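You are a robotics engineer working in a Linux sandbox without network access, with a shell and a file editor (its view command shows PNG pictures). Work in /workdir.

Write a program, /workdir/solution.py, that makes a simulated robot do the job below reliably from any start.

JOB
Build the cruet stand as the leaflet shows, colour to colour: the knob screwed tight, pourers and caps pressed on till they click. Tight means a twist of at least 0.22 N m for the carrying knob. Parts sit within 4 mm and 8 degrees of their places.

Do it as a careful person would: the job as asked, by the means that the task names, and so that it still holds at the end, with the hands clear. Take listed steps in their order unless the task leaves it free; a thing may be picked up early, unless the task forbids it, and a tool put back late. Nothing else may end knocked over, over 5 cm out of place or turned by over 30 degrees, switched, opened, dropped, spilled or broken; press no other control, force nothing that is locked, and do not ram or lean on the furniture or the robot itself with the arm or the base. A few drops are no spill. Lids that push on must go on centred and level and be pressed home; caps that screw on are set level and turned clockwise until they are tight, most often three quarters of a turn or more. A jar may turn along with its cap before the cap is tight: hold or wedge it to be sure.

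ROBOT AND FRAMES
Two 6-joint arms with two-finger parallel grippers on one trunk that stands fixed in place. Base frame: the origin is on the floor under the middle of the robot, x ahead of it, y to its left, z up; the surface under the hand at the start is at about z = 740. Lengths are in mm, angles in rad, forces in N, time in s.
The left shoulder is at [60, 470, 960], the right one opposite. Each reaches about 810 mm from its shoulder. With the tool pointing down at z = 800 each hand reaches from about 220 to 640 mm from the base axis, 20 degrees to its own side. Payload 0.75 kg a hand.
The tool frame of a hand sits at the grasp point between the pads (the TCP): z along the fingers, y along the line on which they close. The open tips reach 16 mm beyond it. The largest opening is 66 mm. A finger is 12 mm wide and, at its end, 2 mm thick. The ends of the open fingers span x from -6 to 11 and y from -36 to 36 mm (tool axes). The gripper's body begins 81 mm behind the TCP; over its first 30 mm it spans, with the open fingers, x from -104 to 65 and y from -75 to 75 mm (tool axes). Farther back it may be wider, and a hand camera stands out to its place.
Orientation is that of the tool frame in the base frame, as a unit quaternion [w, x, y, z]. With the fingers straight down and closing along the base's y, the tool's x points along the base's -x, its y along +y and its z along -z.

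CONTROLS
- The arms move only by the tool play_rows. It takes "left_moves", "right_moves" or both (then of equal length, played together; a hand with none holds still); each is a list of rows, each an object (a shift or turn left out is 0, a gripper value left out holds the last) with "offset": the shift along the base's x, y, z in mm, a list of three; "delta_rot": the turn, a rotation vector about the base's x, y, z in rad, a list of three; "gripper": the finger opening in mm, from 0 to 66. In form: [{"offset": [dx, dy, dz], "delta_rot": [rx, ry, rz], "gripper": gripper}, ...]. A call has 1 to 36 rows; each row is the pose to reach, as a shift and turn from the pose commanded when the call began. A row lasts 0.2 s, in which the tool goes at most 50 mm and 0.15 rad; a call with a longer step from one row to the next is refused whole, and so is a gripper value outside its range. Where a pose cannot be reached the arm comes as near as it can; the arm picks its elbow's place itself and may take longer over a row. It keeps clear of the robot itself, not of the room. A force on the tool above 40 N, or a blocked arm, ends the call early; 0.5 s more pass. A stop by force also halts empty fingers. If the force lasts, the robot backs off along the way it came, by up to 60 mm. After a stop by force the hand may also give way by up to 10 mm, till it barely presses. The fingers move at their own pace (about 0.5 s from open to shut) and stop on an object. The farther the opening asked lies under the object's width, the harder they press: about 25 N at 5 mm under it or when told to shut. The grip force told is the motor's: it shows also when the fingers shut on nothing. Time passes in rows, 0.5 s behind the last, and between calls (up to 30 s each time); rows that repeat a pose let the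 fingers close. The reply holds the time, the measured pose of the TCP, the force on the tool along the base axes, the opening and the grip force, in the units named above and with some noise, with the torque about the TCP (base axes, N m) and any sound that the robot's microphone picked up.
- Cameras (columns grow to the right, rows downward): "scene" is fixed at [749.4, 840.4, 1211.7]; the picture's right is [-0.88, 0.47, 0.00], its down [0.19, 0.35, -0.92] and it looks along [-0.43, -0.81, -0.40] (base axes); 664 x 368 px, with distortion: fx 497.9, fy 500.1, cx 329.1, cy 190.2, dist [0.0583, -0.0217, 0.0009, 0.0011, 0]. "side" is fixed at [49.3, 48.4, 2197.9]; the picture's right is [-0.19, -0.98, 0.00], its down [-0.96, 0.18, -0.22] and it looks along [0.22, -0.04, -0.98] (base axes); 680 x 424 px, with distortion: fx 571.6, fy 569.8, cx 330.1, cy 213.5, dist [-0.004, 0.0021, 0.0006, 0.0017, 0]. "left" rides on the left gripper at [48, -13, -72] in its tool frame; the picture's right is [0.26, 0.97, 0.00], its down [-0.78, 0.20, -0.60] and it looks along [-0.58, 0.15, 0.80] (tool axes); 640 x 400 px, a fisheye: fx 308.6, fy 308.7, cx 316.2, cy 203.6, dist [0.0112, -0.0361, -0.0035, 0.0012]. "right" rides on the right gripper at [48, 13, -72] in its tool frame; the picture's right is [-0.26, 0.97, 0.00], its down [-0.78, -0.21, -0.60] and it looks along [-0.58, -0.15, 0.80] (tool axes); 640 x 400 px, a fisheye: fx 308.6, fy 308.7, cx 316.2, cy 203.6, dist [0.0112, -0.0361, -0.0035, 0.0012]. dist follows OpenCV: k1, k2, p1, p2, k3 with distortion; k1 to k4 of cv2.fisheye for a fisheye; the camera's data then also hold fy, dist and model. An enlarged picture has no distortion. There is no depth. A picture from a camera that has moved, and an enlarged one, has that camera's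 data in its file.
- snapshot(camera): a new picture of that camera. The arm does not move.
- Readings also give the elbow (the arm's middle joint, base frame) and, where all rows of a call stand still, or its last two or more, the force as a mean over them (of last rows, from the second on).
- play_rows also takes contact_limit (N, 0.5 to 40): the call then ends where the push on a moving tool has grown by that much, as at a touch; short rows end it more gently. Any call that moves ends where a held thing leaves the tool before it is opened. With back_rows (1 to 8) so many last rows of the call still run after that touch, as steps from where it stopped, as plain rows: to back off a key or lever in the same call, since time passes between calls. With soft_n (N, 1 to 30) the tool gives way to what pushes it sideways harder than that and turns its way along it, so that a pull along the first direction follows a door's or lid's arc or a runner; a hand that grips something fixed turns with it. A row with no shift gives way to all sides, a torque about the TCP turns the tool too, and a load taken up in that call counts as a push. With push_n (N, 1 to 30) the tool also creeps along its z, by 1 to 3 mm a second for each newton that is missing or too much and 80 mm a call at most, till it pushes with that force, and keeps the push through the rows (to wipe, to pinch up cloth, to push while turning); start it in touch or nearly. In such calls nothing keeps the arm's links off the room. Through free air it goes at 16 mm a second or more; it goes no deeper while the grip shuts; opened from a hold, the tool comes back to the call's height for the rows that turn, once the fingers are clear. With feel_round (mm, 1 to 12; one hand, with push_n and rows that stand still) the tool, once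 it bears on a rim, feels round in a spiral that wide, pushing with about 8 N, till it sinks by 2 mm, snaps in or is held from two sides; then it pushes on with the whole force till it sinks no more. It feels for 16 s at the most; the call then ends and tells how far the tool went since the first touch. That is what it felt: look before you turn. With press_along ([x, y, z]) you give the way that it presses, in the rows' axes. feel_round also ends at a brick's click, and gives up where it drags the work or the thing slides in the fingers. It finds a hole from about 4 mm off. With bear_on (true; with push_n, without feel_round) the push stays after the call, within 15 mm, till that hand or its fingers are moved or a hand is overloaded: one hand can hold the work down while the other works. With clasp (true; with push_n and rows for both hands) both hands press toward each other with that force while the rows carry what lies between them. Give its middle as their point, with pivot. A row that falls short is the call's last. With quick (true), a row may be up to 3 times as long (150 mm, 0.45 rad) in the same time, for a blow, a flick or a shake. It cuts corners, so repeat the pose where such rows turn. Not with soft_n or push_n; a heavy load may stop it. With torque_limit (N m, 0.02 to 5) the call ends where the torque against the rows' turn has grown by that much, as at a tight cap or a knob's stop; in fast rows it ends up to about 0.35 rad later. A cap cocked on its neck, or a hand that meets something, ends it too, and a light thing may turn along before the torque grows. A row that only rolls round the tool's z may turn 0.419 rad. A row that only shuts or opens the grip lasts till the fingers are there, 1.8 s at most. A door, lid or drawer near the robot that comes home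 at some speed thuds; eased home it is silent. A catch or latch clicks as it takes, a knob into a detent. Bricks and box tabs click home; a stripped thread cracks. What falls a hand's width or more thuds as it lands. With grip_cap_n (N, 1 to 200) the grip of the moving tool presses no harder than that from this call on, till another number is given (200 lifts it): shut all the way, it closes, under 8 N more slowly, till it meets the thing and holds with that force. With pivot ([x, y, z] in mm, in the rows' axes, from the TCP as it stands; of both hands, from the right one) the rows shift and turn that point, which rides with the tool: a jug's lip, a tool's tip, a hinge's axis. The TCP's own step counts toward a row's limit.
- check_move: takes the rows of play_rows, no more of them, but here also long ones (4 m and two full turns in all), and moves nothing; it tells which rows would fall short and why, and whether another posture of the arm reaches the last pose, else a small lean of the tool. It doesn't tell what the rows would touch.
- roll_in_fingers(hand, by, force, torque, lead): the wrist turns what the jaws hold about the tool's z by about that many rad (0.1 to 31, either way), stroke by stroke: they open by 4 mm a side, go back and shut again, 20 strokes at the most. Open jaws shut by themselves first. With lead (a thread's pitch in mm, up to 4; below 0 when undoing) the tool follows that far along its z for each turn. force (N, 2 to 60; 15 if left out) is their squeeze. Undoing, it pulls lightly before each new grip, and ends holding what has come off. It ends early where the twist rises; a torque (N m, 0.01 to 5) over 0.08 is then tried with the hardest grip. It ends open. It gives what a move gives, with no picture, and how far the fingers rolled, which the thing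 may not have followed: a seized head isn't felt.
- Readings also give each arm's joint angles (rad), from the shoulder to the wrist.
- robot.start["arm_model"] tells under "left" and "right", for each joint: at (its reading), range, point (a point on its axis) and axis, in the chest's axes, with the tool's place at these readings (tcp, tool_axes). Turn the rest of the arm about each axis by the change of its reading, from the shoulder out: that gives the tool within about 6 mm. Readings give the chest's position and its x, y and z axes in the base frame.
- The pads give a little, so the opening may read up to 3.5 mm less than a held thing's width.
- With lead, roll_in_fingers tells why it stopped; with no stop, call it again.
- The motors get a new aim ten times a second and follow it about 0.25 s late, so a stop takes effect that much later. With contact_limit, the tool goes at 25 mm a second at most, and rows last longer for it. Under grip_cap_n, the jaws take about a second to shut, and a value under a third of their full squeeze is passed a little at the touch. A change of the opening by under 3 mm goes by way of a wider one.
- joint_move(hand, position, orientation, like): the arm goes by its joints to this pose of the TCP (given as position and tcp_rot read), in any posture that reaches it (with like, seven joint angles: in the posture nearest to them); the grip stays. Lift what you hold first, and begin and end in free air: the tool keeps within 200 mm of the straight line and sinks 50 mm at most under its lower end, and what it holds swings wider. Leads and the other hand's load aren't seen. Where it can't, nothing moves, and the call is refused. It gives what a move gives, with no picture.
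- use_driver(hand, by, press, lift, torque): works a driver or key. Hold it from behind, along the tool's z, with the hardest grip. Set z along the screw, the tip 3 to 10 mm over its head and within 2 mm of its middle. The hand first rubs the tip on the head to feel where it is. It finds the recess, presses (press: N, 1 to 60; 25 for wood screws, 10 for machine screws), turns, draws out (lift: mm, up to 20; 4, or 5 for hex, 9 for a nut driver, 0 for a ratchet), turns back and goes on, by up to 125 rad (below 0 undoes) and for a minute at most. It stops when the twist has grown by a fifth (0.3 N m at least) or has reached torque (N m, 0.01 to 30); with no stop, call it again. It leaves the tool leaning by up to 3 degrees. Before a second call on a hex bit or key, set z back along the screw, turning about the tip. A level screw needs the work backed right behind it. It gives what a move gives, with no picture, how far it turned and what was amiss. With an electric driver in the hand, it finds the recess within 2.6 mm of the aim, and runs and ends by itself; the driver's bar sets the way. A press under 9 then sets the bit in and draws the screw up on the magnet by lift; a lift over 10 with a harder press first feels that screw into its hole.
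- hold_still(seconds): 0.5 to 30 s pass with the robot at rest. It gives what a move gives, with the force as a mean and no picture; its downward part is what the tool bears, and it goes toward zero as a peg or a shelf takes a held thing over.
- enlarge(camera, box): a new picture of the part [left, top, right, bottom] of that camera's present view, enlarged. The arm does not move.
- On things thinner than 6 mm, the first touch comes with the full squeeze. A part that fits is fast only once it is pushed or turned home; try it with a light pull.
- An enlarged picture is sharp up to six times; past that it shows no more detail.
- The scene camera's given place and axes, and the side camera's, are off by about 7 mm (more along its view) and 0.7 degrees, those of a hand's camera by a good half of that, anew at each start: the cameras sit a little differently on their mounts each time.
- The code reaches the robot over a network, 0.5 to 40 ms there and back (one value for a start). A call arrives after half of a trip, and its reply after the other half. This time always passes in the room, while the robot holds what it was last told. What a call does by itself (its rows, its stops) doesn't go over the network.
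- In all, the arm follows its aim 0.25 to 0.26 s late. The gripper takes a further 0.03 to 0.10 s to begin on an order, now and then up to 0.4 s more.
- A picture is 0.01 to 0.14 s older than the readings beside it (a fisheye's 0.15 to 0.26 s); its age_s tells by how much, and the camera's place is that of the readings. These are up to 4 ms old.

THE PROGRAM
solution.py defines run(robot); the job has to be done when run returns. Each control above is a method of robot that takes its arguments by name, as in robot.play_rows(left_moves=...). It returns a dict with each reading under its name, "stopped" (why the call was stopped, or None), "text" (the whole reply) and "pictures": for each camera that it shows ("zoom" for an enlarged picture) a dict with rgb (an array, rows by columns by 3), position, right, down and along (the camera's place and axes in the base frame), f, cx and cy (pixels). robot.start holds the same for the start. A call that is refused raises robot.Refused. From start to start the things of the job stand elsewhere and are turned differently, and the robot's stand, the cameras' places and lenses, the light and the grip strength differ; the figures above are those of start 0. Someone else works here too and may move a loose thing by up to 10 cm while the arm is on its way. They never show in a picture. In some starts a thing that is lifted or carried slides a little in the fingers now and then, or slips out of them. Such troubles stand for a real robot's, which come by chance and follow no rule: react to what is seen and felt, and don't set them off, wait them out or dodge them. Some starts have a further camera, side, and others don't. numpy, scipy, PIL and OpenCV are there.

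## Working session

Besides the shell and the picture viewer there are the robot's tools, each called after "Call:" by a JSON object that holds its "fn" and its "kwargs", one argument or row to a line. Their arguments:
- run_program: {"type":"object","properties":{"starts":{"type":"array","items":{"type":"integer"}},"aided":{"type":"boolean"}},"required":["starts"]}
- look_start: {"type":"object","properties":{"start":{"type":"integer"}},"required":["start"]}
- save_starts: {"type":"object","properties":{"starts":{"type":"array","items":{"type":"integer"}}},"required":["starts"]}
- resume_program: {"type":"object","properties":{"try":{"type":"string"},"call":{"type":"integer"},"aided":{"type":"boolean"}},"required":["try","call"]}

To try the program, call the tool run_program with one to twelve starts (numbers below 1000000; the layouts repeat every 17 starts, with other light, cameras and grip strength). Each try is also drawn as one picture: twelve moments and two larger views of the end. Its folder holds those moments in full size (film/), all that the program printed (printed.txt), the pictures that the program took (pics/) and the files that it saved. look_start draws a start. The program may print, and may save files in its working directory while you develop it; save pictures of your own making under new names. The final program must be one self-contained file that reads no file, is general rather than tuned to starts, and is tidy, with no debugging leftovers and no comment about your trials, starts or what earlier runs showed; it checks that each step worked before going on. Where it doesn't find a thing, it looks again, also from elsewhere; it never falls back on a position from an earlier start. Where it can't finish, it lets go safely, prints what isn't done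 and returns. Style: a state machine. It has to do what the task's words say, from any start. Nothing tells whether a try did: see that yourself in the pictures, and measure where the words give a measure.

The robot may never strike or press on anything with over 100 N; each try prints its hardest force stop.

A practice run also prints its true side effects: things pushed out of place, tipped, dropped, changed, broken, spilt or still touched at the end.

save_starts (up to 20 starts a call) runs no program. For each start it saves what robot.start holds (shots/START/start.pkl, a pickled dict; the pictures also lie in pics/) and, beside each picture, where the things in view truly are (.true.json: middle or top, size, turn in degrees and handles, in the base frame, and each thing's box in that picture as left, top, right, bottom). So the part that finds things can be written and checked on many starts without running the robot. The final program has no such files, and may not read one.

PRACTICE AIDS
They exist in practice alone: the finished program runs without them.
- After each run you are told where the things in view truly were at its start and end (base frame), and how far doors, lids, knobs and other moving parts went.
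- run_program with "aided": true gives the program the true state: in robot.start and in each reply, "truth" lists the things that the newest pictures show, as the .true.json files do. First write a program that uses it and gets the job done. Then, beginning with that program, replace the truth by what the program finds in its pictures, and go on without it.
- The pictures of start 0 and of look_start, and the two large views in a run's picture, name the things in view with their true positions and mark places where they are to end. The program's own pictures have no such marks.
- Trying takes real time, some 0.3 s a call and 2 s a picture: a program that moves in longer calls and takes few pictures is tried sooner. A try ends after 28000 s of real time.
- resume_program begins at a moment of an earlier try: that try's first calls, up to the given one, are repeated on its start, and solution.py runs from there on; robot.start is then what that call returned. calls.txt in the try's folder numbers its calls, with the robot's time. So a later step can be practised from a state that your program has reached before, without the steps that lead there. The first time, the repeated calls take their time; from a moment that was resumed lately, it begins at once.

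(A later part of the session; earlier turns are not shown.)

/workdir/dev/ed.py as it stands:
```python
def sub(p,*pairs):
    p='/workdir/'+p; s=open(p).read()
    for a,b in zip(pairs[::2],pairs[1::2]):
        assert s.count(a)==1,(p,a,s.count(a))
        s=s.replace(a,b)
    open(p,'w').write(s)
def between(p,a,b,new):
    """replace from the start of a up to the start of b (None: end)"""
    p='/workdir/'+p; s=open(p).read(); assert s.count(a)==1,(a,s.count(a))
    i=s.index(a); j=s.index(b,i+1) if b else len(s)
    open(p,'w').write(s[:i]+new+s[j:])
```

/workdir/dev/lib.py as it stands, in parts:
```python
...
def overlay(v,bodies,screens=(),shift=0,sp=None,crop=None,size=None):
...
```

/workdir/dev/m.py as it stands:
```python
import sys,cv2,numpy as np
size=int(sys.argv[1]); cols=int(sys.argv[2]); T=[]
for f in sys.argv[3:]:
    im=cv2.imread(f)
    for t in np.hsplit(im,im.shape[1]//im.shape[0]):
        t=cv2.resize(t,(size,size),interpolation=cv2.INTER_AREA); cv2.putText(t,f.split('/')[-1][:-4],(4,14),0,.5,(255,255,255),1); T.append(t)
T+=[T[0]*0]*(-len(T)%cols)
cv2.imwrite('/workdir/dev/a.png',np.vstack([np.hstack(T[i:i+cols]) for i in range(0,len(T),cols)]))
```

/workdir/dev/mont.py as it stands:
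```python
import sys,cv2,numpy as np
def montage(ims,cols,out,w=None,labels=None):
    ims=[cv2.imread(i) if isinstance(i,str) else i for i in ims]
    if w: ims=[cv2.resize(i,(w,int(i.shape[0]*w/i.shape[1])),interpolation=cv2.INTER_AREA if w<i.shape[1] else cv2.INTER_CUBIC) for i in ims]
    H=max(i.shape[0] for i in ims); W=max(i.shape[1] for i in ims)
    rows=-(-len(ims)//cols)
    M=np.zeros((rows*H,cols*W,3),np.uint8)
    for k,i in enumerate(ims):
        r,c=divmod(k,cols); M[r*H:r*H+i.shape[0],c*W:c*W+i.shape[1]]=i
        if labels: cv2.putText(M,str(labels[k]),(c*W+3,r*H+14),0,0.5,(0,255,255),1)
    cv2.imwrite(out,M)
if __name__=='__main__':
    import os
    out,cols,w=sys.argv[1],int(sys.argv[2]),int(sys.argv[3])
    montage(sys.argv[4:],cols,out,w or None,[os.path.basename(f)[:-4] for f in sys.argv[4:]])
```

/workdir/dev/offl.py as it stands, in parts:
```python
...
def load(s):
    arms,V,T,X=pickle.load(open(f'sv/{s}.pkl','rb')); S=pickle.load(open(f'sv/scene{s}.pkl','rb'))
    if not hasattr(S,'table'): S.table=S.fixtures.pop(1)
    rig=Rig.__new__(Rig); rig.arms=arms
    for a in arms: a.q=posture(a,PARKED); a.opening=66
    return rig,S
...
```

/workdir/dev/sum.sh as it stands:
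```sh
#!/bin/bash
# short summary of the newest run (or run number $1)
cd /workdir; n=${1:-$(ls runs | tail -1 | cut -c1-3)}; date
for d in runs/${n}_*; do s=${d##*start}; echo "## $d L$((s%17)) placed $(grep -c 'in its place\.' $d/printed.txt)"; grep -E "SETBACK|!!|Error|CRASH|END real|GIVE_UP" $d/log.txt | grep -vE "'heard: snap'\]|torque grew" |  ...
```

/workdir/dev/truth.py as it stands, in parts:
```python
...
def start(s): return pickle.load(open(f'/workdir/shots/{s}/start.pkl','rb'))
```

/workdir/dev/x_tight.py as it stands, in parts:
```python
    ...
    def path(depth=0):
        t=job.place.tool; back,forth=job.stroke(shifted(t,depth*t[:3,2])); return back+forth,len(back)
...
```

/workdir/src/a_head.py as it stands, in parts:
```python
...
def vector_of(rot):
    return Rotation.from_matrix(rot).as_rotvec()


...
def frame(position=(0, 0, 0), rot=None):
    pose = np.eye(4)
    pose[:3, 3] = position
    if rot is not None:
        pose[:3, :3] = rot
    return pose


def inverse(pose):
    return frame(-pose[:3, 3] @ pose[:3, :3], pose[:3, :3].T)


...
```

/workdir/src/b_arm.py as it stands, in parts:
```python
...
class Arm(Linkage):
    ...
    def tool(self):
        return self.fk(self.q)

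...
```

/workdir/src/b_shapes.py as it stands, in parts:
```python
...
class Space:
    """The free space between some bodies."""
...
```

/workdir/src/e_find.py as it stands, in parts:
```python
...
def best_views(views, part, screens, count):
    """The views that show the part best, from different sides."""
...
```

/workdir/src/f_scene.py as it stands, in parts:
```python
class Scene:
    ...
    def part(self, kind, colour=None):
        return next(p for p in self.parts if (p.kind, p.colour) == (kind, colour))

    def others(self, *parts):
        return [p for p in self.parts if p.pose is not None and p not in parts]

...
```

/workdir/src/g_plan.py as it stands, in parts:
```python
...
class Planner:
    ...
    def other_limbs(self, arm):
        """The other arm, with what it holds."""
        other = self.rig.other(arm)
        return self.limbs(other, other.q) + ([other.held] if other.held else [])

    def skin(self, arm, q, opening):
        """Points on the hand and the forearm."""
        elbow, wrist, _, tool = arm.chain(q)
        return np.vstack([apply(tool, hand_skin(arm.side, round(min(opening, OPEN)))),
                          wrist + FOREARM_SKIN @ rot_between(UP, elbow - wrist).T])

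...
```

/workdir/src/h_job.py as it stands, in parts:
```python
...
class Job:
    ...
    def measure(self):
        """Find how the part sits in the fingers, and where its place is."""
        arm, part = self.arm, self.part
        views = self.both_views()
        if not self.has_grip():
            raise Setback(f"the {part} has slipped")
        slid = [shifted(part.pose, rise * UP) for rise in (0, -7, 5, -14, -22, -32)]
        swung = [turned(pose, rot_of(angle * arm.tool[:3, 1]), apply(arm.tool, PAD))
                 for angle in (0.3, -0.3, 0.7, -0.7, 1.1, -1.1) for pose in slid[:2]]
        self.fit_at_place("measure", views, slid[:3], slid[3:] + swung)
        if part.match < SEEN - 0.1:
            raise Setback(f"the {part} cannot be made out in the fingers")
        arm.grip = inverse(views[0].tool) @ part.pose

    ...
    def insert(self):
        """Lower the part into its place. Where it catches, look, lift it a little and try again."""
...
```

Call:
{"fn": "run_program", "kwargs": {
  "starts": [249,250,251,252]
}}

```text
start 249: the program ran to its end; ended at 1320 s after 909 calls; force stops 0; side effects: none; picture: runs/022_start249/film.png
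truly, at the start (base frame, mm): cruet stand middle [445.0, -12.0, 823.0], turned -85.0 degrees; olive oil cruet middle [275.0, 320.0, 810.0], turned 61.0 degrees; sesame oil cruet middle [415.0, 469.0, 764.0], turned 1.0 degrees; wine vinegar cruet middle [228.0, 150.0, 802.0], turned 3.0 degrees; cider vinegar cruet middle [636.0, 269.0, 802.0], turned 144.0 degrees; beech column middle [466.0, 245.0, 799.0], turned -90.0 degrees; neck guard middle [484.0, -250.0, 756.0], turned -90.0 degrees; beech collar middle [353.0, 294.0, 754.0], turned -173.0 degrees; brass washer middle [321.0, 245.0, 757.0], turned -90.0 degrees; carrying knob middle [299.0, 90.0, 774.0], turned -3.0 degrees; green pourer middle [248.0, -218.0, 768.0], turned 91.0 degrees; yellow pourer middle [346.0, -255.0, 777.0], turned 36.0 degrees; red pourer middle [432.0, -424.0, 768.0], turned -46.0 degrees; blue pourer middle [248.0, -168.0, 768.0], turned 90.0 degrees; green dust cap middle [278.0, -322.0, 757.0], turned 62.0 degrees; yellow dust cap middle [383.0, -141.0, 749.0], turned 24.0 degrees
truly, at the end (base frame, mm): cruet stand middle [445.0, -12.0, 823.0], turned -84.0 degrees; olive oil cruet middle [439.0, 48.0, 820.0], turned 134.0 degrees; sesame oil cruet middle [386.0, -18.0, 820.0], turned -159.0 degrees; wine vinegar cruet middle [450.0, -71.0, 820.0], turned 154.0 degrees; cider vinegar cruet middle [506.0, -7.0, 820.0], turned 134.0 degrees; beech column middle [445.0, -12.0, 809.0], turned -69.0 degrees; neck guard middle [445.0, -12.0, 869.0], turned 5.0 degrees; beech collar middle [445.0, -12.0, 883.0], turned -54.0 degrees; brass washer middle [445.0, -12.0, 890.0], turned 30.0 degrees; carrying knob middle [445.0, -12.0, 925.0], turned -44.0 degrees; green pourer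 middle [439.0, 48.0, 895.0], turned -92.0 degrees; yellow pourer middle [386.0, -18.0, 895.0], turned -89.0 degrees; red pourer middle [450.0, -71.0, 895.0], turned -90.0 degrees; blue pourer middle [506.0, -7.0, 895.0], turned -1.0 degrees; green dust cap middle [439.0, 48.0, 920.0], turned -176.0 degrees; yellow dust cap middle [386.0, -18.0, 920.0], turned -25.0 degrees
The red cruet is in its place.
The blue cruet is in its place.
The yellow cruet is in its place.
The green cruet is in its place.
The column is in its place.
The guard is in its place.
The collar is in its place.
The washer is in its place.
The knob is in its place.
The blue pourer is in its place.
The green pourer is in its place.
The red pourer is in its place.
The yellow pourer is in its place.
The blue cap is in its place.
The green cap is in its place.
Setback: no free way for the left arm
The yellow cap is in its place.
The red cap is in its place.

start 250: the program ran to its end; ended at 1354 s after 969 calls; force stops 0; side effects: none; picture: runs/022_start250/film.png
truly, at the start (base frame, mm): cruet stand middle [499.0, -74.0, 823.0], turned -2.0 degrees; olive oil cruet middle [461.0, 304.0, 810.0], turned -136.0 degrees; sesame oil cruet middle [348.0, -133.0, 802.0], turned -80.0 degrees; wine vinegar cruet middle [594.0, 281.0, 810.0], turned 56.0 degrees; cider vinegar cruet middle [445.0, 141.0, 810.0], turned 168.0 degrees; beech column middle [516.0, 195.0, 799.0], turned -90.0 degrees; neck guard middle [575.0, -412.0, 756.0], turned 15.0 degrees; beech collar middle [444.0, 60.0, 752.0], turned -160.0 degrees; brass washer middle [371.0, 195.0, 757.0], turned -90.0 degrees; carrying knob middle [342.0, 301.0, 782.0], turned -94.0 degrees; green pourer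 middle [338.0, -307.0, 776.0], turned -41.0 degrees; yellow pourer middle [427.0, -396.0, 776.0], turned -158.0 degrees; red pourer middle [298.0, -423.0, 768.0], turned -142.0 degrees; blue pourer middle [284.0, -482.0, 768.0], turned 39.0 degrees; green dust cap middle [358.0, -207.0, 757.0], turned -173.0 degrees; yellow dust cap middle [334.0, -515.0, 747.0], turned -165.0 degrees
truly, at the end (base frame, mm): cruet stand middle [498.0, -74.0, 823.0], turned -1.0 degrees; olive oil cruet middle [439.0, -72.0, 820.0], turned 106.0 degrees; sesame oil cruet middle [498.0, -134.0, 820.0], turned -90.0 degrees; wine vinegar cruet middle [559.0, -75.0, 820.0], turned 65.0 degrees; cider vinegar cruet middle [500.0, -13.0, 820.0], turned -132.0 degrees; beech column middle [499.0, -74.0, 809.0], turned 134.0 degrees; neck guard middle [499.0, -73.0, 869.0], turned 88.0 degrees; beech collar middle [499.0, -73.0, 883.0], turned -94.0 degrees; brass washer middle [499.0, -73.0, 890.0], turned 133.0 degrees; carrying knob middle [498.0, -74.0, 925.0], turned -21.0 degrees; green pourer middle [439.0, -72.0, 895.0], turned 125.0 degrees; yellow pourer middle [498.0, -134.0, 895.0], turned -19.0 degrees; red pourer middle [559.0, -75.0, 895.0], turned 166.0 degrees; blue pourer middle [500.0, -13.0, 895.0], turned -170.0 degrees; green dust cap middle [439.0, -72.0, 920.0], turned -41.0 degrees; yellow dust cap middle [498.0, -134.0, 920.0], turned 1.0 degrees
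The yellow cruet is in its place.
The red cruet is in its place.
The green cruet is in its place.
The blue cruet is in its place.
The column is in its place.
The guard is in its place.
The collar is in its place.
Setback: the washer does not go in
The washer is in its place.
The knob is in its place.
The red pourer is in its place.
The blue pourer is in its place.
The yellow pourer is in its place.
The green pourer is in its place.
The red cap is in its place.
The blue cap is in its place.
The yellow cap is in its place.
The green cap is in its place.

start 251: the program ran to its end; ended at 1252 s after 885 calls; force stops 0; side effects: none; picture: runs/022_start251/film.png
truly, at the start (base frame, mm): cruet stand middle [428.0, 30.0, 823.0], turned -91.0 degrees; olive oil cruet middle [753.0, 280.0, 802.0], turned 51.0 degrees; sesame oil cruet middle [580.0, 85.0, 802.0], turned -58.0 degrees; wine vinegar cruet middle [594.0, 459.0, 802.0], turned 171.0 degrees; cider vinegar cruet middle [586.0, -17.0, 802.0], turned -13.0 degrees; beech column middle [516.0, 295.0, 799.0], turned -90.0 degrees; neck guard middle [534.0, -200.0, 756.0], turned -90.0 degrees; beech collar middle [626.0, 386.0, 752.0], turned 57.0 degrees; brass washer middle [371.0, 295.0, 757.0], turned -90.0 degrees; carrying knob middle [442.0, 407.0, 782.0], turned -128.0 degrees; green pourer middle [502.0, -322.0, 776.0], turned -32.0 degrees; yellow pourer middle [436.0, -401.0, 768.0], turned -179.0 degrees; red pourer middle [445.0, -314.0, 776.0], turned 62.0 degrees; blue pourer middle [354.0, -237.0, 776.0], turned 82.0 degrees; green dust cap middle [293.0, -232.0, 749.0], turned 107.0 degrees; yellow dust cap middle [309.0, -102.0, 749.0], turned 99.0 degrees
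truly, at the end (base frame, mm): cruet stand middle [428.0, 30.0, 823.0], turned -91.0 degrees; olive oil cruet middle [429.0, 90.0, 820.0], turned -44.0 degrees; sesame oil cruet middle [368.0, 30.0, 820.0], turned -17.0 degrees; wine vinegar cruet middle [428.0, -29.0, 820.0], turned 107.0 degrees; cider vinegar cruet middle [488.0, 28.0, 820.0], turned 18.0 degrees; beech column middle [428.0, 30.0, 809.0], turned 139.0 degrees; neck guard middle [428.0, 29.0, 869.0], turned -1.0 degrees; beech collar middle [428.0, 29.0, 883.0], turned 21.0 degrees; brass washer middle [428.0, 30.0, 890.0], turned 152.0 degrees; carrying knob middle [428.0, 30.0, 925.0], turned 67.0 degrees; green pourer middle [429.0, 90.0, 895.0], turned -133.0 degrees; yellow pourer middle [368.0, 30.0, 895.0], turned 122.0 degrees; red pourer middle [428.0, -29.0, 895.0], turned -66.0 degrees; blue pourer middle [488.0, 28.0, 895.0], turned -125.0 degrees; green dust cap middle [429.0, 90.0, 920.0], turned -130.0 degrees; yellow dust cap middle [368.0, 30.0, 920.0], turned -155.0 degrees
The red cruet is in its place.
The blue cruet is in its place.
The yellow cruet is in its place.
The green cruet is in its place.
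The column is in its place.
The guard is in its place.
The collar is in its place.
The washer is in its place.
The knob is in its place.
The green pourer is in its place.
The blue pourer is in its place.
The yellow pourer is in its place.
The red pourer is in its place.
The green cap is in its place.
The blue cap is in its place.
The yellow cap is in its place.
The red cap is in its place.

start 252: the program ran to its end; ended at 1375 s after 975 calls; force stops 0; side effects: none; picture: runs/022_start252/film.png
truly, at the start (base frame, mm): cruet stand middle [439.0, -70.0, 823.0], turned 7.0 degrees; olive oil cruet middle [489.0, 305.0, 810.0], turned 8.0 degrees; sesame oil cruet middle [368.0, 411.0, 764.0], turned 0.0 degrees; wine vinegar cruet middle [477.0, 85.0, 810.0], turned 14.0 degrees; cider vinegar cruet middle [617.0, -115.0, 802.0], turned 4.0 degrees; beech column middle [516.0, 195.0, 799.0], turned -90.0 degrees; neck guard middle [534.0, -300.0, 756.0], turned -90.0 degrees; beech collar middle [443.0, 196.0, 754.0], turned -141.0 degrees; brass washer middle [371.0, 195.0, 757.0], turned -90.0 degrees; carrying knob middle [579.0, 82.0, 782.0], turned -171.0 degrees; green pourer middle [291.0, -195.0, 768.0], turned -83.0 degrees; yellow pourer middle [281.0, -39.0, 768.0], turned -160.0 degrees; red pourer middle [302.0, -298.0, 768.0], turned 72.0 degrees; blue pourer middle [367.0, -363.0, 776.0], turned 55.0 degrees; green dust cap middle [472.0, -439.0, 757.0], turned 123.0 degrees; yellow dust cap middle [309.0, -240.0, 747.0], turned -86.0 degrees
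truly, at the end (base frame, mm): cruet stand middle [438.0, -71.0, 823.0], turned 6.0 degrees; olive oil cruet middle [378.0, -77.0, 820.0], turned -104.0 degrees; sesame oil cruet middle [445.0, -130.0, 820.0], turned 164.0 degrees; wine vinegar cruet middle [497.0, -64.0, 820.0], turned -88.0 degrees; cider vinegar cruet middle [432.0, -11.0, 820.0], turned -44.0 degrees; beech column middle [438.0, -71.0, 809.0], turned 170.0 degrees; neck guard middle [438.0, -71.0, 869.0], turned -84.0 degrees; beech collar middle [438.0, -71.0, 883.0], turned 149.0 degrees; brass washer middle [438.0, -71.0, 890.0], turned -174.0 degrees; carrying knob middle [438.0, -71.0, 925.0], turned 112.0 degrees; green pourer middle [378.0, -77.0, 895.0], turned 34.0 degrees; yellow pourer middle [445.0, -130.0, 895.0], turned 90.0 degrees; red pourer middle [497.0, -64.0, 895.0], turned 0.0 degrees; blue pourer middle [432.0, -11.0, 895.0], turned -80.0 degrees; green dust cap middle [378.0, -77.0, 920.0], turned 167.0 degrees; yellow dust cap middle [445.0, -130.0, 920.0], turned -83.0 degrees
The yellow cruet is in its place.
The red cruet is in its place.
The green cruet is in its place.
The blue cruet is in its place.
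The column is in its place.
The guard is in its place.
Setback: the collar is not to be seen
The collar is in its place.
The washer is in its place.
The knob is in its place.
The red pourer is in its place.
The blue pourer is in its place.
The yellow pourer is in its place.
The green pourer is in its place.
The red cap is in its place.
The blue cap is in its place.
The yellow cap is in its place.
The green cap is in its place.
```

```bash
cd /workdir; dev/sum.sh; grep -h "twists\|twister" runs/022_*/log.txt
```

```text
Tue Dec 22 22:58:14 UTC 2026
## runs/022_start249 L11 placed 17
 843 1247.6 SETBACK no free way for the left arm
 909 1320.1 END real 1525.35 cpu 181.0 {'joint_move': array([34. , 25.2]), 'hold_still': array([154. , 110.9]), 'enlarge': array([226. , 221.1]), 'pla
## runs/022_start250 L12 placed 17
 464  563.5 SETBACK the washer does not go in
 969 1354.2 END real 1585.29 cpu 147.2 {'joint_move': array([34. , 29.7]), 'hold_still': array([160. , 126.5]), 'enlarge': array([238. , 232.2]), 'pla
## runs/022_start251 L13 placed 17
 885 1251.7 END real 1452.51 cpu 162.03 {'joint_move': array([34. , 25.7]), 'hold_still': array([152. , 106.3]), 'enlarge': array([223. , 208.7]), 'pl
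## runs/022_start252 L14 placed 17
 356  452.8 SETBACK the collar is not to be seen
 975 1374.9 END real 1573.29 cpu 184.41 {'joint_move': array([34. , 26.9]), 'hold_still': array([182. , 129.7]), 'enlarge': array([255. , 247.5]), 'pl
 541  848.5 twister r0.0 l70 h110 w0
 543  856.1 twister l0.0 l36 h-61 w0
 550  868.8 twists 0.37 [0.45]
 618  894.6 twister l0.0 l70 h-77 w0
 620  901.3 twister r0.0 l48 h84 w0
 627  914.6 twists 0.39 [0.32]
 631  920.7 twists 0.39 [0.32, 0.38]
 530  810.6 twister r0.0 l70 h113 w0
 532  817.7 twister l0.0 l36 h-59 w0
 539  831.0 twists 0.32 [0.52]
 631  951.2 twister r0.0 l70 h106 w0
 633  958.4 twister l0.0 l48 h-63 w0
 640  972.0 twists 0.41 [0.37]
```

```bash
cd /workdir; grep -h " twist " runs/022_start25[01]/log.txt | sed 's/left_/l/g;s/right_/r/g' | tr -d "'(),"| cut -c1-330; grep -h "closed" runs/022_*/log.txt | awk '{print int($5)}' | uniq -c | awk '$1>5' | tr '\n' ' '; sed -n '/^ *4[0-9][0-9] /p' runs/022_start250/log.txt | grep -E "pick|place|measure|gate|SETB" | cut -c1-170
```

```text
 623  908.8 twist lforce [-14.3 11.4 1.8] lmoment [-0.05 -0.11 0.08] lopening 49.7 lgripper_force 0.1 rforce [13.2 6.3 -2.3] rmoment [0.04 0.03 0.16] ropening 49.5 rgripper_force 0.1
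 624  910.5 twist lforce [12.7 -10.5 -5.2] lmoment [0.0 0.1 -0.09] lopening 49.7 lgripper_force 0.0 rforce [-12.7 -6.0 -0.3] rmoment [0.1 -0.03 -0.08] ropening 49.5 rgripper_force 0.1
 626  913.4 twist lforce [-15.6 11.9 0.3] lmoment [-0.08 -0.16 0.35] lopening 20.9 lgripper_force 26.0 rforce [12.0 6.0 -1.1] rmoment [0.09 0.11 0.25] ropening 32.8 rgripper_force 26.2
 628  916.3 twist lforce [13.5 -11.0 -5.9] lmoment [-0.01 0.02 -0.11] lopening 49.6 lgripper_force 0.0 rforce [-11.7 -5.0 0.2] rmoment [-0.08 -0.02 -0.15] ropening 49.9 rgripper_force 0.1
 630  919.6 twist lforce [-15.3 10.2 1.0] lmoment [-0.06 -0.05 0.17] lopening 20.9 lgripper_force 26.1 rforce [12.4 7.5 -0.4] rmoment [-0.14 0.02 0.51] ropening 32.7 rgripper_force 26.0
 535  824.5 twist lforce [-10.6 8.1 -2.4] lmoment [0.0 -0.07 0.09] lopening 50.1 lgripper_force 0.2 rforce [12.4 8.1 -5.7] rmoment [-0.04 0.09 0.12] ropening 49.8 rgripper_force 0.1
 536  826.2 twist lforce [10.4 -8.7 -1.5] lmoment [0.04 0.09 -0.11] lopening 50.1 lgripper_force 0.0 rforce [-13.5 -9.5 1.6] rmoment [0.06 -0.03 -0.16] ropening 49.8 rgripper_force 0.0
 538  829.1 twist lforce [-13.4 9.8 0.8] lmoment [-0.12 0.0 0.39] lopening 32.6 lgripper_force 33.5 rforce [11.9 7.9 -3.1] rmoment [-0.02 -0.02 0.33] ropening 21.4 rgripper_force 32.7
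 402  505.7 place l1.3 l-45 h-32 w24
 409  517.8 measure | washer m0.78/0.83/0.61 d[-0.6  2.1  1.8] t0.7 | stand m0.75/0.72/0.69 d[-0.2  1.   0. ] t0.2 | collar m0.79/0.76/0.78 d[ 0.   1.5 -0. ] t0.0 | link 
 416  523.3 measure | washer m0.84/0.90/0.66 d[1.3 1.1 0.3] t0.6 | stand m0.73/0.72/0.60 d[-0.1  0.9  0. ] t0.3 | collar m0.86/0.91/0.82 d[-0.1  1.1 -0. ] t0.1 | link [ 0
 425  530.3 measure | washer m0.83/0.89/0.65 d[1.  1.5 0.2] t1.4 | stand m0.72/0.72/0.39 d[0.1 1.3 0. ] t0.2 | collar m0.86/0.89/0.83 d[ 0.1  1.4 -0. ] t0.1 | link [ 0.4 
 425  530.3 gate 17.0 1 [ -1.4   0.9 -15.9]
 438  541.5 measure | washer m0.82/0.90/0.60 d[1.2 1.3 0.5] t0.9 | stand m0.76/0.76/0.40 d[-0.1  1.   0. ] t0.2 | collar m0.84/0.87/0.81 d[-0.1  1.1 -0. ] t0.2 | link [ 0
 438  541.5 gate 17.0 2 [ -1.7   0.9 -16. ]
 451  552.5 measure | washer m0.83/0.90/0.64 d[1.2 1.4 0.7] t0.7 | stand m0.76/0.74/0.51 d[-0.1  1.3  0. ] t0.2 | collar m0.84/0.88/0.80 d[-0.1  1.3 -0. ] t0.2 | link [ 0
 451  552.5 gate 17.0 3 [ -1.4   0.9 -15.6]
 464  563.5 measure | washer m0.81/0.90/0.59 d[1.1 1.5 0.3] t0.8 | stand m0.74/0.75/0.35 d[0.  1.2 0. ] t0.2 | collar m0.85/0.90/0.81 d[ 0.   1.3 -0. ] t0.2 | link [ 0.3 
 464  563.5 gate 17.0 4 [ -1.6   0.9 -15.5]
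 464  563.5 SETBACK the washer does not go in
 465  565.4 place l1.2 l-46 h-68 w24
 473  582.9 measure | washer m0.64/0.78/0.43 d[1.1 0.9 1.6] t0.6 | stand m0.70/0.73/0.46 d[-0.5  1.   0. ] t0.1 | collar m0.87/0.85/0.86 d[-0.4  1.5 -0. ] t0.0 | link [-0
 479  588.0 measure | washer m0.67/0.85/0.41 d[0.9 2.2 0.2] t0.2 | stand m0.68/0.70/0.42 d[0.3 1.3 0. ] t0.3 | collar m0.83/0.87/0.80 d[-0.   1.6 -0. ] t0.0 | link [-0.2 
 489  596.3 measure | washer m0.73/0.88/0.51 d[1.  1.7 0.9] t0.6 | stand m0.70/0.71/0.39 d[-0.1  3.1  0. ] t0.3 | collar m0.87/0.88/0.84 d[ 0.3  2.6 -0. ] t0.1 | link [ 0
 489  596.3 gate 17.0 1 [ -1.5   2.9 -15.5]
```

View /workdir/runs/022_start250/film.png

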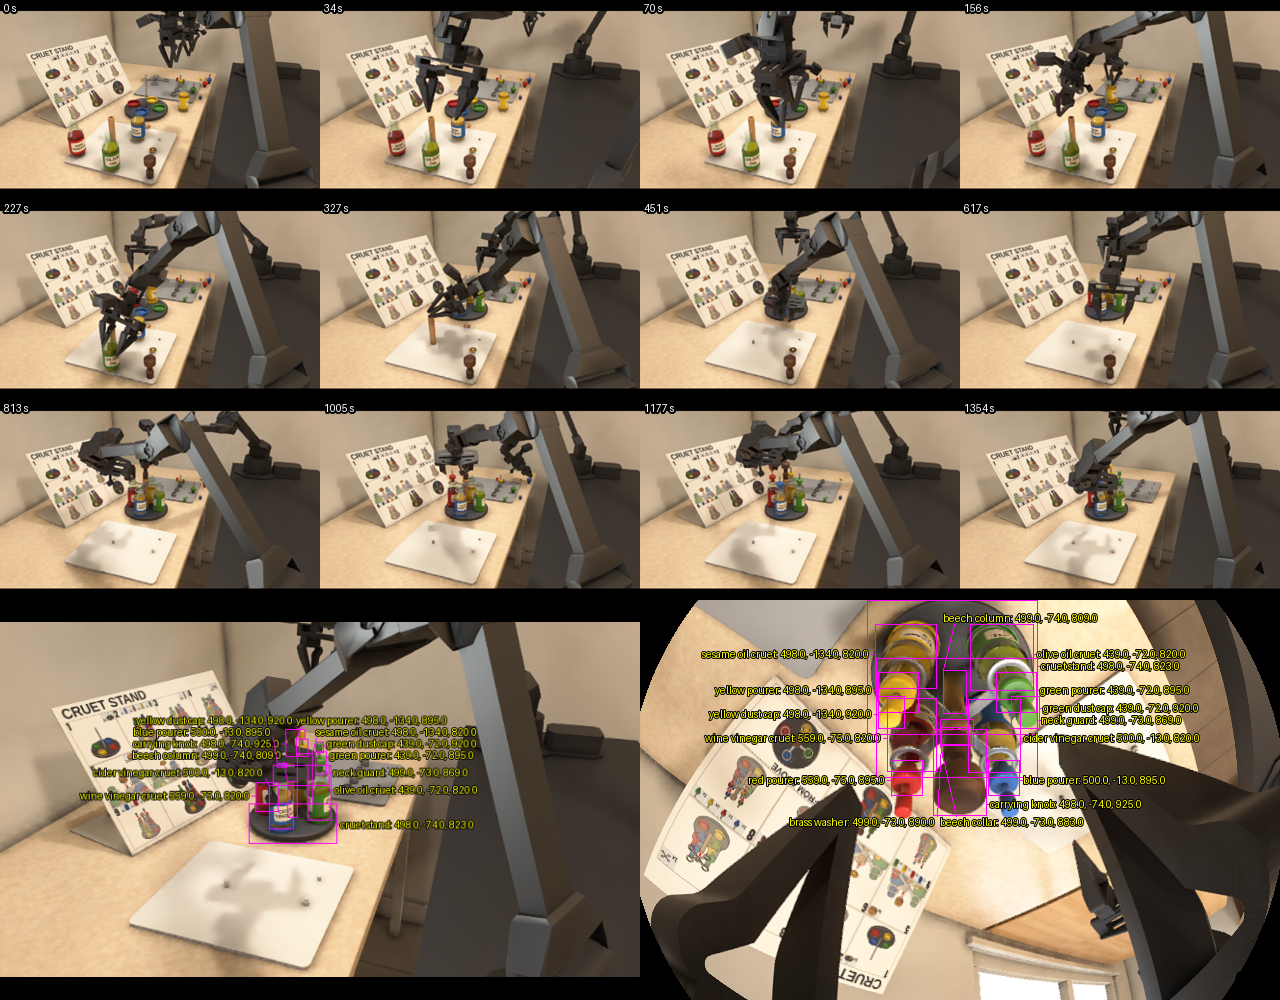

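```bash
cd /workdir; awk '$1>=409 && $1<=545' runs/022_start250/log.txt | grep -vE "measure" | cut -c1-100 | awk 'NR<34 || /gate|place|SETB/'; python dev/m.py 420 2 runs/022_start250/look/0416_measure.jpg runs/022_start250/look/0438_measure.jpg; for r in 020 021 022; do for d in runs/${r}_*; do awk '/== INSERT/{k=$(NF-2)} /gate/{if($5>1) n[k]++; else t[k]++} END{for(k in t) printf "%s %d %d\n",k,t[k],n[k]}' $d/log.txt; done; done | awk '{t[$1]+=$2;n[$1]+=$3} END{for(k in t) print k,t[k],"retries",n[k]}'
```

```text
 411  520.4 lower 26.0 aimed 31.12 [  0.1  -0.5 -31.3] [-0.3, 0.5, 3.7]
 412  521.3 lower 26.0 aimed 27.62 [ -0.5  -1.  -27.5] [-0.9, 0.0, 3.8]
 413  522.3 lower 26.0 aimed 25.15 [  0.2  -0.3 -24.3] [-0.9, -1.9, 3.7]
 416  523.3 == INSERT washer real 596
 417  524.6 lower 10.0 aimed 20.9 [  1.   -0.  -21.4] [-0.5, -1.0, 3.2]
 418  525.5 lower 10.0 aimed 17.4 [  0.4  -0.1 -16.5] [-2.6, 4.9, 1.8]
 419  526.4 lower 10.0 aimed 13.9 [ -0.6   0.5 -16.4] [-2.1, 0.5, 5.0]
 420  527.4 lower 10.0 aimed 10.4 [ -0.9   1.1 -15.9] [1.8, -7.1, 8.1]
 421  528.3 lower 10.0 aimed 6.9 [ -0.7   1.2 -16.1] [-4.1, 5.2, 6.5]
 422  529.2 lower 10.0 aimed 3.4 [ -0.8   1.  -16. ] [-3.6, 4.2, 8.7]
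 425  530.3 gate 17.0 1 [ -1.4   0.9 -15.9]
 428  533.9 lower 10.0 aimed 27.63 [ -0.5  -1.8 -26.3] [1.6, -1.4, 4.2]
 429  534.8 lower 10.0 aimed 24.13 [  0.   -0.6 -22.2] [0.4, -1.9, 2.3]
 430  535.7 lower 10.0 aimed 20.63 [  0.   -0.1 -19.7] [2.6, -2.9, 4.1]
 431  536.7 lower 10.0 aimed 17.13 [ -0.   -0.5 -16.9] [2.2, -2.7, 2.4]
 432  537.6 lower 10.0 aimed 13.63 [ -0.5   0.2 -15.8] [-1.3, 1.0, 5.7]
 433  538.6 lower 10.0 aimed 10.13 [ -0.5   0.6 -15.6] [1.2, -2.5, 7.5]
 434  539.5 lower 10.0 aimed 6.63 [ -0.4   0.8 -15.6] [-5.9, 7.8, 6.5]
 435  540.5 lower 10.0 aimed 3.13 [ -0.4   1.2 -15.6] [-4.8, 4.1, 9.9]
 438  541.5 gate 17.0 2 [ -1.7   0.9 -16. ]
 441  544.9 lower 10.0 aimed 25.77 [ -0.9  -0.1 -26.7] [2.3, -2.2, 4.0]
 442  545.8 lower 10.0 aimed 22.27 [  0.2  -0.7 -22.4] [1.2, -2.6, 4.3]
 443  546.8 lower 10.0 aimed 18.77 [ -0.1  -0.3 -16.4] [3.1, -4.1, 3.0]
 444  547.7 lower 10.0 aimed 15.27 [ -0.2   0.3 -15.3] [2.4, -4.8, 3.7]
 445  548.6 lower 10.0 aimed 11.77 [ -0.3   0.7 -15.3] [-0.2, -1.0, 6.8]
 446  549.6 lower 10.0 aimed 8.27 [ -0.5   0.9 -15.2] [3.7, -6.6, 8.6]
 447  550.5 lower 10.0 aimed 4.77 [ -0.3   1.1 -15.1] [2.4, -6.3, 10.1]
 448  551.4 lower 10.0 aimed 1.27 [ -0.1   1.  -15. ] [4.5, -6.2, 9.5]
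 451  552.5 gate 17.0 3 [ -1.4   0.9 -15.6]
 454  555.8 lower 10.0 aimed 27.14 [  0.3  -0.8 -23.4] [-3.3, 6.7, 1.4]
 455  556.8 lower 10.0 aimed 23.64 [ -0.1   0.1 -20.6] [-0.2, -0.2, 2.5]
 456  557.7 lower 10.0 aimed 20.14 [ -0.3   0.4 -19.5] [1.9, -3.5, 3.8]
 457  558.7 lower 10.0 aimed 16.64 [ -0.2  -0.1 -16.1] [3.3, -3.5, 4.3]
 464  563.5 gate 17.0 4 [ -1.6   0.9 -15.5]
 464  563.5 SETBACK the washer does not go in
 465  565.4 place l1.2 l-46 h-68 w24
 489  596.3 gate 17.0 1 [ -1.5   2.9 -15.5]
 501  607.1 gate 17.0 2 [-0.7  0.2 -8.4]
 520  637.0 place l0.9 l48 h-48 w34
 541  656.2 gate 15.0 1 [-0.3 -0.2 -7.6]
column 11 retries 1
guard 22 retries 0
cap 37 retries 1
washer 12 retries 4
cruet 44 retries 0
knob 11 retries 0
pourer 38 retries 0
collar 11 retries 1
```

View /workdir/dev/a.png

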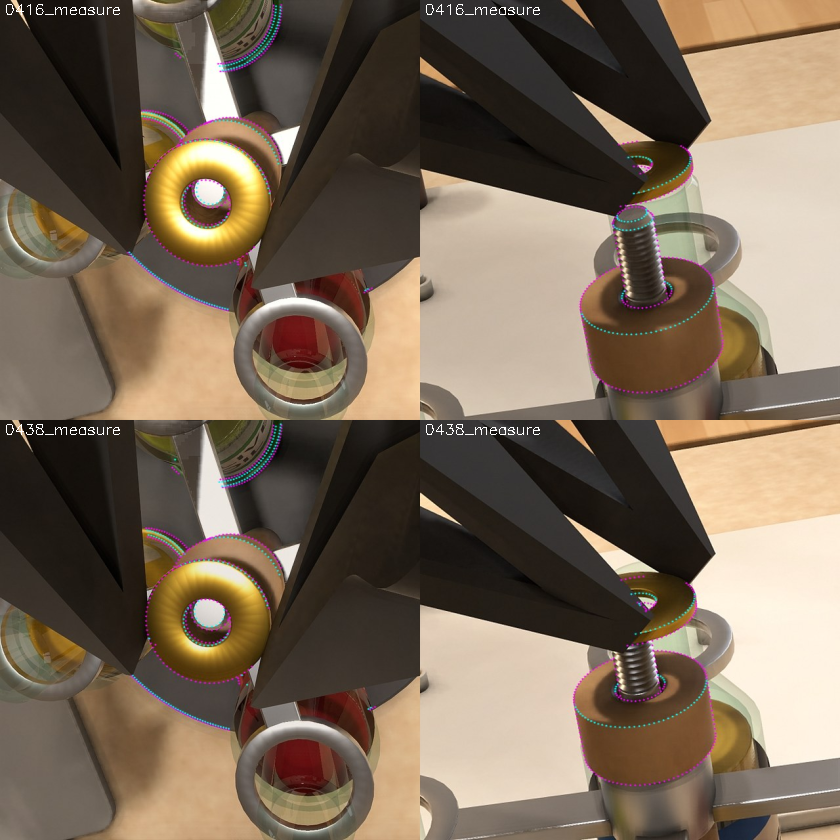

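```bash
cd /workdir/dev; cat > q.py <<'EOF'
from lib import *
for r in sorted(glob.glob('../runs/022_*'))+['../runs/019_start239','../runs/021_start247']:
    D={'left':[],'right':[]}
    for f in sorted(glob.glob(r+'/look/*_measure.pkl')):
        for v in pickle.load(open(f,'rb'))[0]:
            a=v.arm; t=a.fk(v.q); D[v.arm.name].append(np.r_[v.tool[:3,3]-t[:3,3],(inverse(t)@v.tool)[:3,3],1e3*vector_of((inverse(t)@v.tool)[:3,:3])])
    for k,d in D.items(): print(r[-3:],k[0],np.mean(d,0).round(1),np.std(d,0).round(1))
EOF
python q.py; python - <<'EOF'
import pickle,glob,numpy as np
for f in sorted(glob.glob('/workdir/shots/*/start.pkl'))[:6]:
    s=pickle.load(open(f,'rb')); print(f,s['chest position'],[np.round(s['arm_model'][k]['joints'][1]['point'],1) if 'joints' in s['arm_model'][k] else list(s['arm_model'][k]) for k in ('left','right')])
EOF
```

```text
249 l [-0.2 -0.1  0.5 -0.5 -0.2 -0.2  0.7 -1.5 -0.3] [0.3 0.1 0.2 0.2 0.2 0.2 0.5 0.7 0.5]
249 r [-0.1  0.5 -0.  -0.4  0.1  0.3 -1.2 -0.7  0.9] [0.3 0.2 0.3 0.3 0.2 0.2 0.6 0.7 0.7]
250 l [ 0.6 -0.2  0.3 -0.2  0.1  0.2 -1.2  0.4  1.9] [0.4 0.2 0.3 0.6 0.4 0.2 1.3 0.6 0.6]
250 r [ 0.4  0.3  0.2 -0.2 -0.5 -0.1 -0.7  0.2 -0.2] [0.5 0.3 0.2 0.3 0.4 0.2 0.8 0.6 0.5]
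251 l [ 0.2 -0.2  0.2 -0.3  0.1  0.1  0.9  0.   0.2] [0.2 0.2 0.2 0.2 0.2 0.2 0.5 0.4 0.6]
251 r [ 0.5  0.3 -0.1  0.  -0.7  0.3  0.6  0.2 -0.2] [0.4 0.4 0.2 0.3 0.3 0.2 0.4 0.6 0.5]
252 l [ 0.2 -1.1  0.4 -1.   0.1  0.6 -0.6 -0.9 -0. ] [0.3 0.5 0.2 0.4 0.3 0.3 0.4 0.5 0.5]
252 r [-0.2 -0.5  0.1  0.1  0.4 -0.3 -1.  -0.4 -0.2] [0.3 0.5 0.2 0.3 0.4 0.3 0.7 0.5 0.5]
239 l [ 0.6 -0.4  0.2  0.   0.5  0.3 -1.4  0.2  1. ] [0.2 0.5 0.3 0.8 0.3 0.2 0.7 1.  0.6]
239 r [ 0.4 -0.3 -0.6  0.6 -0.4  0.2 -0.1  1.   0.2] [0.3 0.2 0.2 0.3 0.3 0.3 0.5 0.7 0.5]
247 l [-0.4 -0.6  0.5 -0.9 -0.7  0.1  0.7 -1.3 -0.4] [0.6 0.5 0.4 0.4 0.3 0.2 0.7 0.5 0.5]
247 r [-0.7 -0.   0.2 -0.4  0.4 -0.2  0.8  0.1 -0.4] [0.2 0.3 0.3 0.3 0.5 0.2 0.8 0.6 0.5]
/workdir/shots/0/start.pkl [0.1, 0.2, 960.1] [['at', 'range', 'point', 'axis', 'slides', 'tcp', 'tool_axes'], ['at', 'range', 'point', 'axis', 'slides', 'tcp', 'tool_axes']]
/workdir/shots/1/start.pkl [-0.1, -0.2, 959.9] [['at', 'range', 'point', 'axis', 'slides', 'tcp', 'tool_axes'], ['at', 'range', 'point', 'axis', 'slides', 'tcp', 'tool_axes']]
/workdir/shots/10/start.pkl [-0.0, 0.0, 960.0] [['at', 'range', 'point', 'axis', 'slides', 'tcp', 'tool_axes'], ['at', 'range', 'point', 'axis', 'slides', 'tcp', 'tool_axes']]
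/workdir/shots/11/start.pkl [0.0, -0.0, 959.8] [['at', 'range', 'point', 'axis', 'slides', 'tcp', 'tool_axes'], ['at', 'range', 'point', 'axis', 'slides', 'tcp', 'tool_axes']]
/workdir/shots/12/start.pkl [-0.2, -0.1, 960.0] [['at', 'range', 'point', 'axis', 'slides', 'tcp', 'tool_axes'], ['at', 'range', 'point', 'axis', 'slides', 'tcp', 'tool_axes']]
/workdir/shots/13/start.pkl [0.2, -0.2, 959.8] [['at', 'range', 'point', 'axis', 'slides', 'tcp', 'tool_axes'], ['at', 'range', 'point', 'axis', 'slides', 'tcp', 'tool_axes']]
```

```bash
cd /workdir; python - <<'EOF'
import sys; sys.path.insert(0,'/workdir/dev')
from ed import *
sub('src/h_job.py','arm.grip = inverse(views[0].tool) @ part.pose','arm.grip = inverse(arm.tool) @ part.pose')
EOF
grep -B9 -A8 SETBACK runs/022_start249/log.txt | cut -c1-150; grep -B7 -A9 SETBACK runs/022_start252/log.txt | cut -c1-220; ls runs/022_start252/look | awk '$1>"0350" && $1<"0420"' | grep jpg
```

```text
 837 1239.8 measure | red cap m0.63/0.58/0.73 d[-0.2  0.8 -0.1] t1.2 | red pourer m0.83/0.81/0.80 d[0.2 0.1 0. ] t0.2 | link [ 0.5  0.2 -0.9]
 837 1239.8 gate 12 1 [ 0.5 -0.9 -5.4]
 837 1239.8 == PRESS red cap real 1401
 838 1241.1 press 5 [ 0.7  0.2 -1.8] [-0.9, -0.8, 4.2]
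 839 1242.0 press 8 [ 0.8  0.2 -1.8] [2.0, 1.7, 3.5]
 840 1243.1 press 11 [ 1.   0.6 -1.6] [9.0, 8.0, 10.4]
 840 1243.1 == RELEASE red cap real 1409
 843 1247.6 == COME_BACK red cap real 1414
 843 1247.6 watch l-0.4 l54 h0 w0
 843 1247.6 SETBACK no free way for the left arm
 843 1247.6 == RECOVER red cap real 1416
 843 1247.6 == CHOOSE red cap real 1416
 843 1247.6 == LOOK yellow cap real 1416
 846 1253.5 look | yellow cap m0.89 d[-0.1 -0.3  0.6] t0.1 | link [0. 0. 0.]
 846 1253.5 == REACH yellow cap real 1419
 846 1253.5 pick r1.8 l10 h91 w14 True
 849 1260.0 reach | yellow cap m0.85/0.88/0.80 d[ 0.2  0.1 -0.4] t0.4 | link [-0.4 -0.2  0.7]
 849 1260.0 == GRASP yellow cap real 1427
 347  442.5 == RELEASE guard real 541
 350  445.9 == CHECK guard real 543
 353  446.9 check | guard m0.73/0.74/0.71 d[-0.2  0.3  0.2] t0.1 | stand m0.74/0.76/0.63 d[-0.3  0.2 -0. ] t0.1 | link [ 0.2 -0.1  0.1]
 353  446.9 checked [-0.1 -0.1 -0.2] 0.12
 353  446.9 == CHOOSE guard real 546
 353  446.9 == LOOK collar real 546
 356  452.8 look | collar m0.07 d[-0.   0.1 -0.7] t45.3 | link [0. 0. 0.]
 356  452.8 SETBACK the collar is not to be seen
 356  452.8 == RECOVER collar real 549
 356  452.8 == SEARCH collar real 550
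 444  554.8 calib (np.float64(0.21260743180038494), 789) sta0.74 cru0.52 cru0.59 cru0.59 cru0.62 col0.62 kno0.86 pou0.74 pou0.82 pou0.87 pou0.82 gua0.73 col0.81 was0.78 cap0.91 cap0.85 cap0.90 cap0.67
 444  554.8 == CHOOSE collar real 627
 444  554.8 == LOOK collar real 627
 447  562.8 look | collar m0.69 d[ 1.4 -1.2 -3. ] t0.2 | link [0. 0. 0.]
 447  562.8 == REACH collar real 632
 447  562.8 pick l3.5 l48 h45 w26 True
 450  573.6 reach | collar m0.53/0.70/0.34 d[-0.8  0.9  1.7] t0.3 | link [ 0.2 -1.  -1.2]
0353_check.jpg
0356_look.jpg
```

```bash
cd /workdir; awk '$1>=880' runs/022_start249/log.txt | cut -c1-150 | grep -v lower | head -30; cd dev; cat > q.py <<'EOF'
from lib import *
job=pickle.load(open('../runs/022_start249/ck/843.pkl','rb')); 
for a in job.rig.arms: print(a.name,a.q,a.tool[:3,3],a.tool[:3,2],Space(job.planner.other_limbs(a)).gap(job.planner.skin(a,a.q,66),45))
f=sorted(glob.glob('../runs/022_start252/survey*.pkl'),key=os.path.getmtime)[0]; arms,V,T,X=pickle.load(open(f,'rb'))
j=pickle.load(open('../runs/022_start252/ck/353.pkl','rb')); c=j.scene.part('collar'); print(c.middle,c.axis,c.match,[ (t.foot,t.colour) for t in j.scene.trays])
t=c.at(frame([443,196,748]))
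ims=[overlay(v,[c],crop=(c.middle,45),size=250) for v in best_views(V,c,[],4)]+[overlay(v,[t],crop=(t.middle,45),size=250) for v in best_views(V,t,j.scene.others(c),4)]
cv2.imwrite('a.png',np.vstack([np.hstack(ims[:4]),np.hstack(ims[4:]),cv2.resize(cv2.imread('../runs/022_start252/look/0450_reach.jpg'),(1000,500))]))
print(c.dbg,[a.gain for a in arms])
EOF
python q.py | sed 's/array//g'
```

```text
 881 1292.6 == CHECK yellow cap real 1485
 884 1293.6 check | yellow cap m0.89/0.87/0.88 d[ 1.  -1.2  0.3] t0.2 | yellow pourer m0.95/0.92/0.94 d[ 1.  -1.2  0. ] t0.1 | link [-0.4  1.3  0.1]
 884 1293.6 checked [-0.   0.  -0.3] 0.16
 884 1293.6 == CHOOSE yellow cap real 1488
 884 1293.6 == COME_BACK red cap real 1488
 884 1293.6 watch l-0.1 l43 h-80 w0
 887 1298.4 stand | stand m0.76 d[0.2 0.8 0.1] t0.0 
 887 1298.4 back r0.9 l30 h46 w14
 888 1302.0 == CHECK red cap real 1497
 891 1303.0 check | red cap m0.82/0.83/0.66 d[-0.7 -0.8  1.2] t0.3 | red pourer m0.82/0.77/0.87 d[-0.5 -0.5 -0. ] t0.2 | link [0.2 0.4 0.3]
 891 1303.0 checked [ 0.   0.2 -1.2] 0.31
 891 1303.0 == PRESS red cap real 1500
 892 1304.6 grasp miss [ 0.4  0.6 -7.6]
 893 1305.5 grasp miss [-0.3 -0.3 -4.2]
 894 1306.5 grasp miss [-0.7 -0.5 -0.6]
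 895 1307.6 closed 13.0 27.9 14
 896 1308.5 press 5 [-0.2  0.5 -1.2] [-2.0, -3.5, 7.3]
 897 1309.4 press 8 [ 0.4  0.8 -0.7] [-4.0, -4.0, 7.2]
 898 1310.4 !! play_rows ['heard: snap']
 898 1310.4 press 11 [ 0.7  1.1 -0.1] [1.0, 0.6, 12.6]
 898 1310.4 == RELEASE red cap real 1511
 901 1314.0 == CHECK red cap real 1517
 904 1315.0 check | red cap m0.78/0.80/0.12 d[-0.   0.1 -0. ] t0.2 | red pourer m0.80/0.76/0.85 d[-0.2 -0.1 -0. ] t0.5 | link [ 0.3 -0.1  0.2]
 904 1315.0 checked [-0.2 -0.2  0. ] 0.16
 904 1315.0 == CHOOSE red cap real 1519
 904 1315.0 == INSPECT red cap real 1519
 909 1320.1 inspect | stand m0.81/0.80/0.80 d[ 0.1 -0.5 -0. ] t0.1 | knob m0.81/0.83/0.78 d[ 0.1 -0.5  0.1] t0.3 | green pourer m0.85/0.86/0.81 d[-0.6
 909 1320.1 END real 1525.35 cpu 181.0 {'joint_move': array([34. , 25.2]), 'hold_still': array([154. , 110.9]), 'enlarge': array([226. , 221.1]), 'pla
left [-0.5   0.48  1.14 -0.7   1.27  1.36] [ 472.78  109.33 1039.84] [-0.12 -0.68 -0.73] 45
right [ 0.79  0.63  0.95 -0.    1.4   0.  ] [449.3  -68.98 964.36] [ 0.15  0.09 -0.98] 45
[817.13 542.46 742.69] [-0.02  0.63  0.78] 0.49457035944690353 [(([ 479.25, -331.61,  739.51]), 'grey'), (([474.76, 199.12, 738.65]), 'white')]
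[(0.25, 0.36, ([805., 529., 753.]), 0.78), (0.18, 0.38, ([297., 530., 749.]), 0.78), (0.16, 0.4, ([295., 530., 749.]), 0.78), (0.05, 0.14, ([805., 527., 747.]), 0.89), (0.26, 0.33, ([796., 526., 756.]), 0.77), (0.17, 0.11, ([801., 528., 751.]), 0.91), (0.21, 0.33, ([776., 527., 755.]), 0.77), (0.15, 0.14, ([294., 525., 754.]), 0.93), (0.15, 0.16, ([299., 530., 752.]), -0.27), (0.21, 0.13, ([298., 525., 758.]), -0.14), (0.13, 0.14, ([804., 531., 750.]), -0.26), (0.15, 0.38, ([307., 530., 749.]), 0.78), (0.2, 0.14, ([298., 527., 755.]), 0.17), (0.13, 0.16, ([796., 532., 746.]), 0.86), (0.14, 0.25, ([335., 527., 751.]), 0.84), (0.22, 0.26, ([298., 521., 758.]), 0.61), (0.19, 0.38, ([809., 532., 750.]), -0.77), (0.15, 0.31, ([347., 528., 751.]), 0.78), (0.22, 0.41, ([807., 532., 751.]), 0.77), (0.15, 0.15, ([306., 525., 754.]), 0.93)] [([0.95, 0.9 , 0.88]), ([1.01, 1.03, 1.05])]
```

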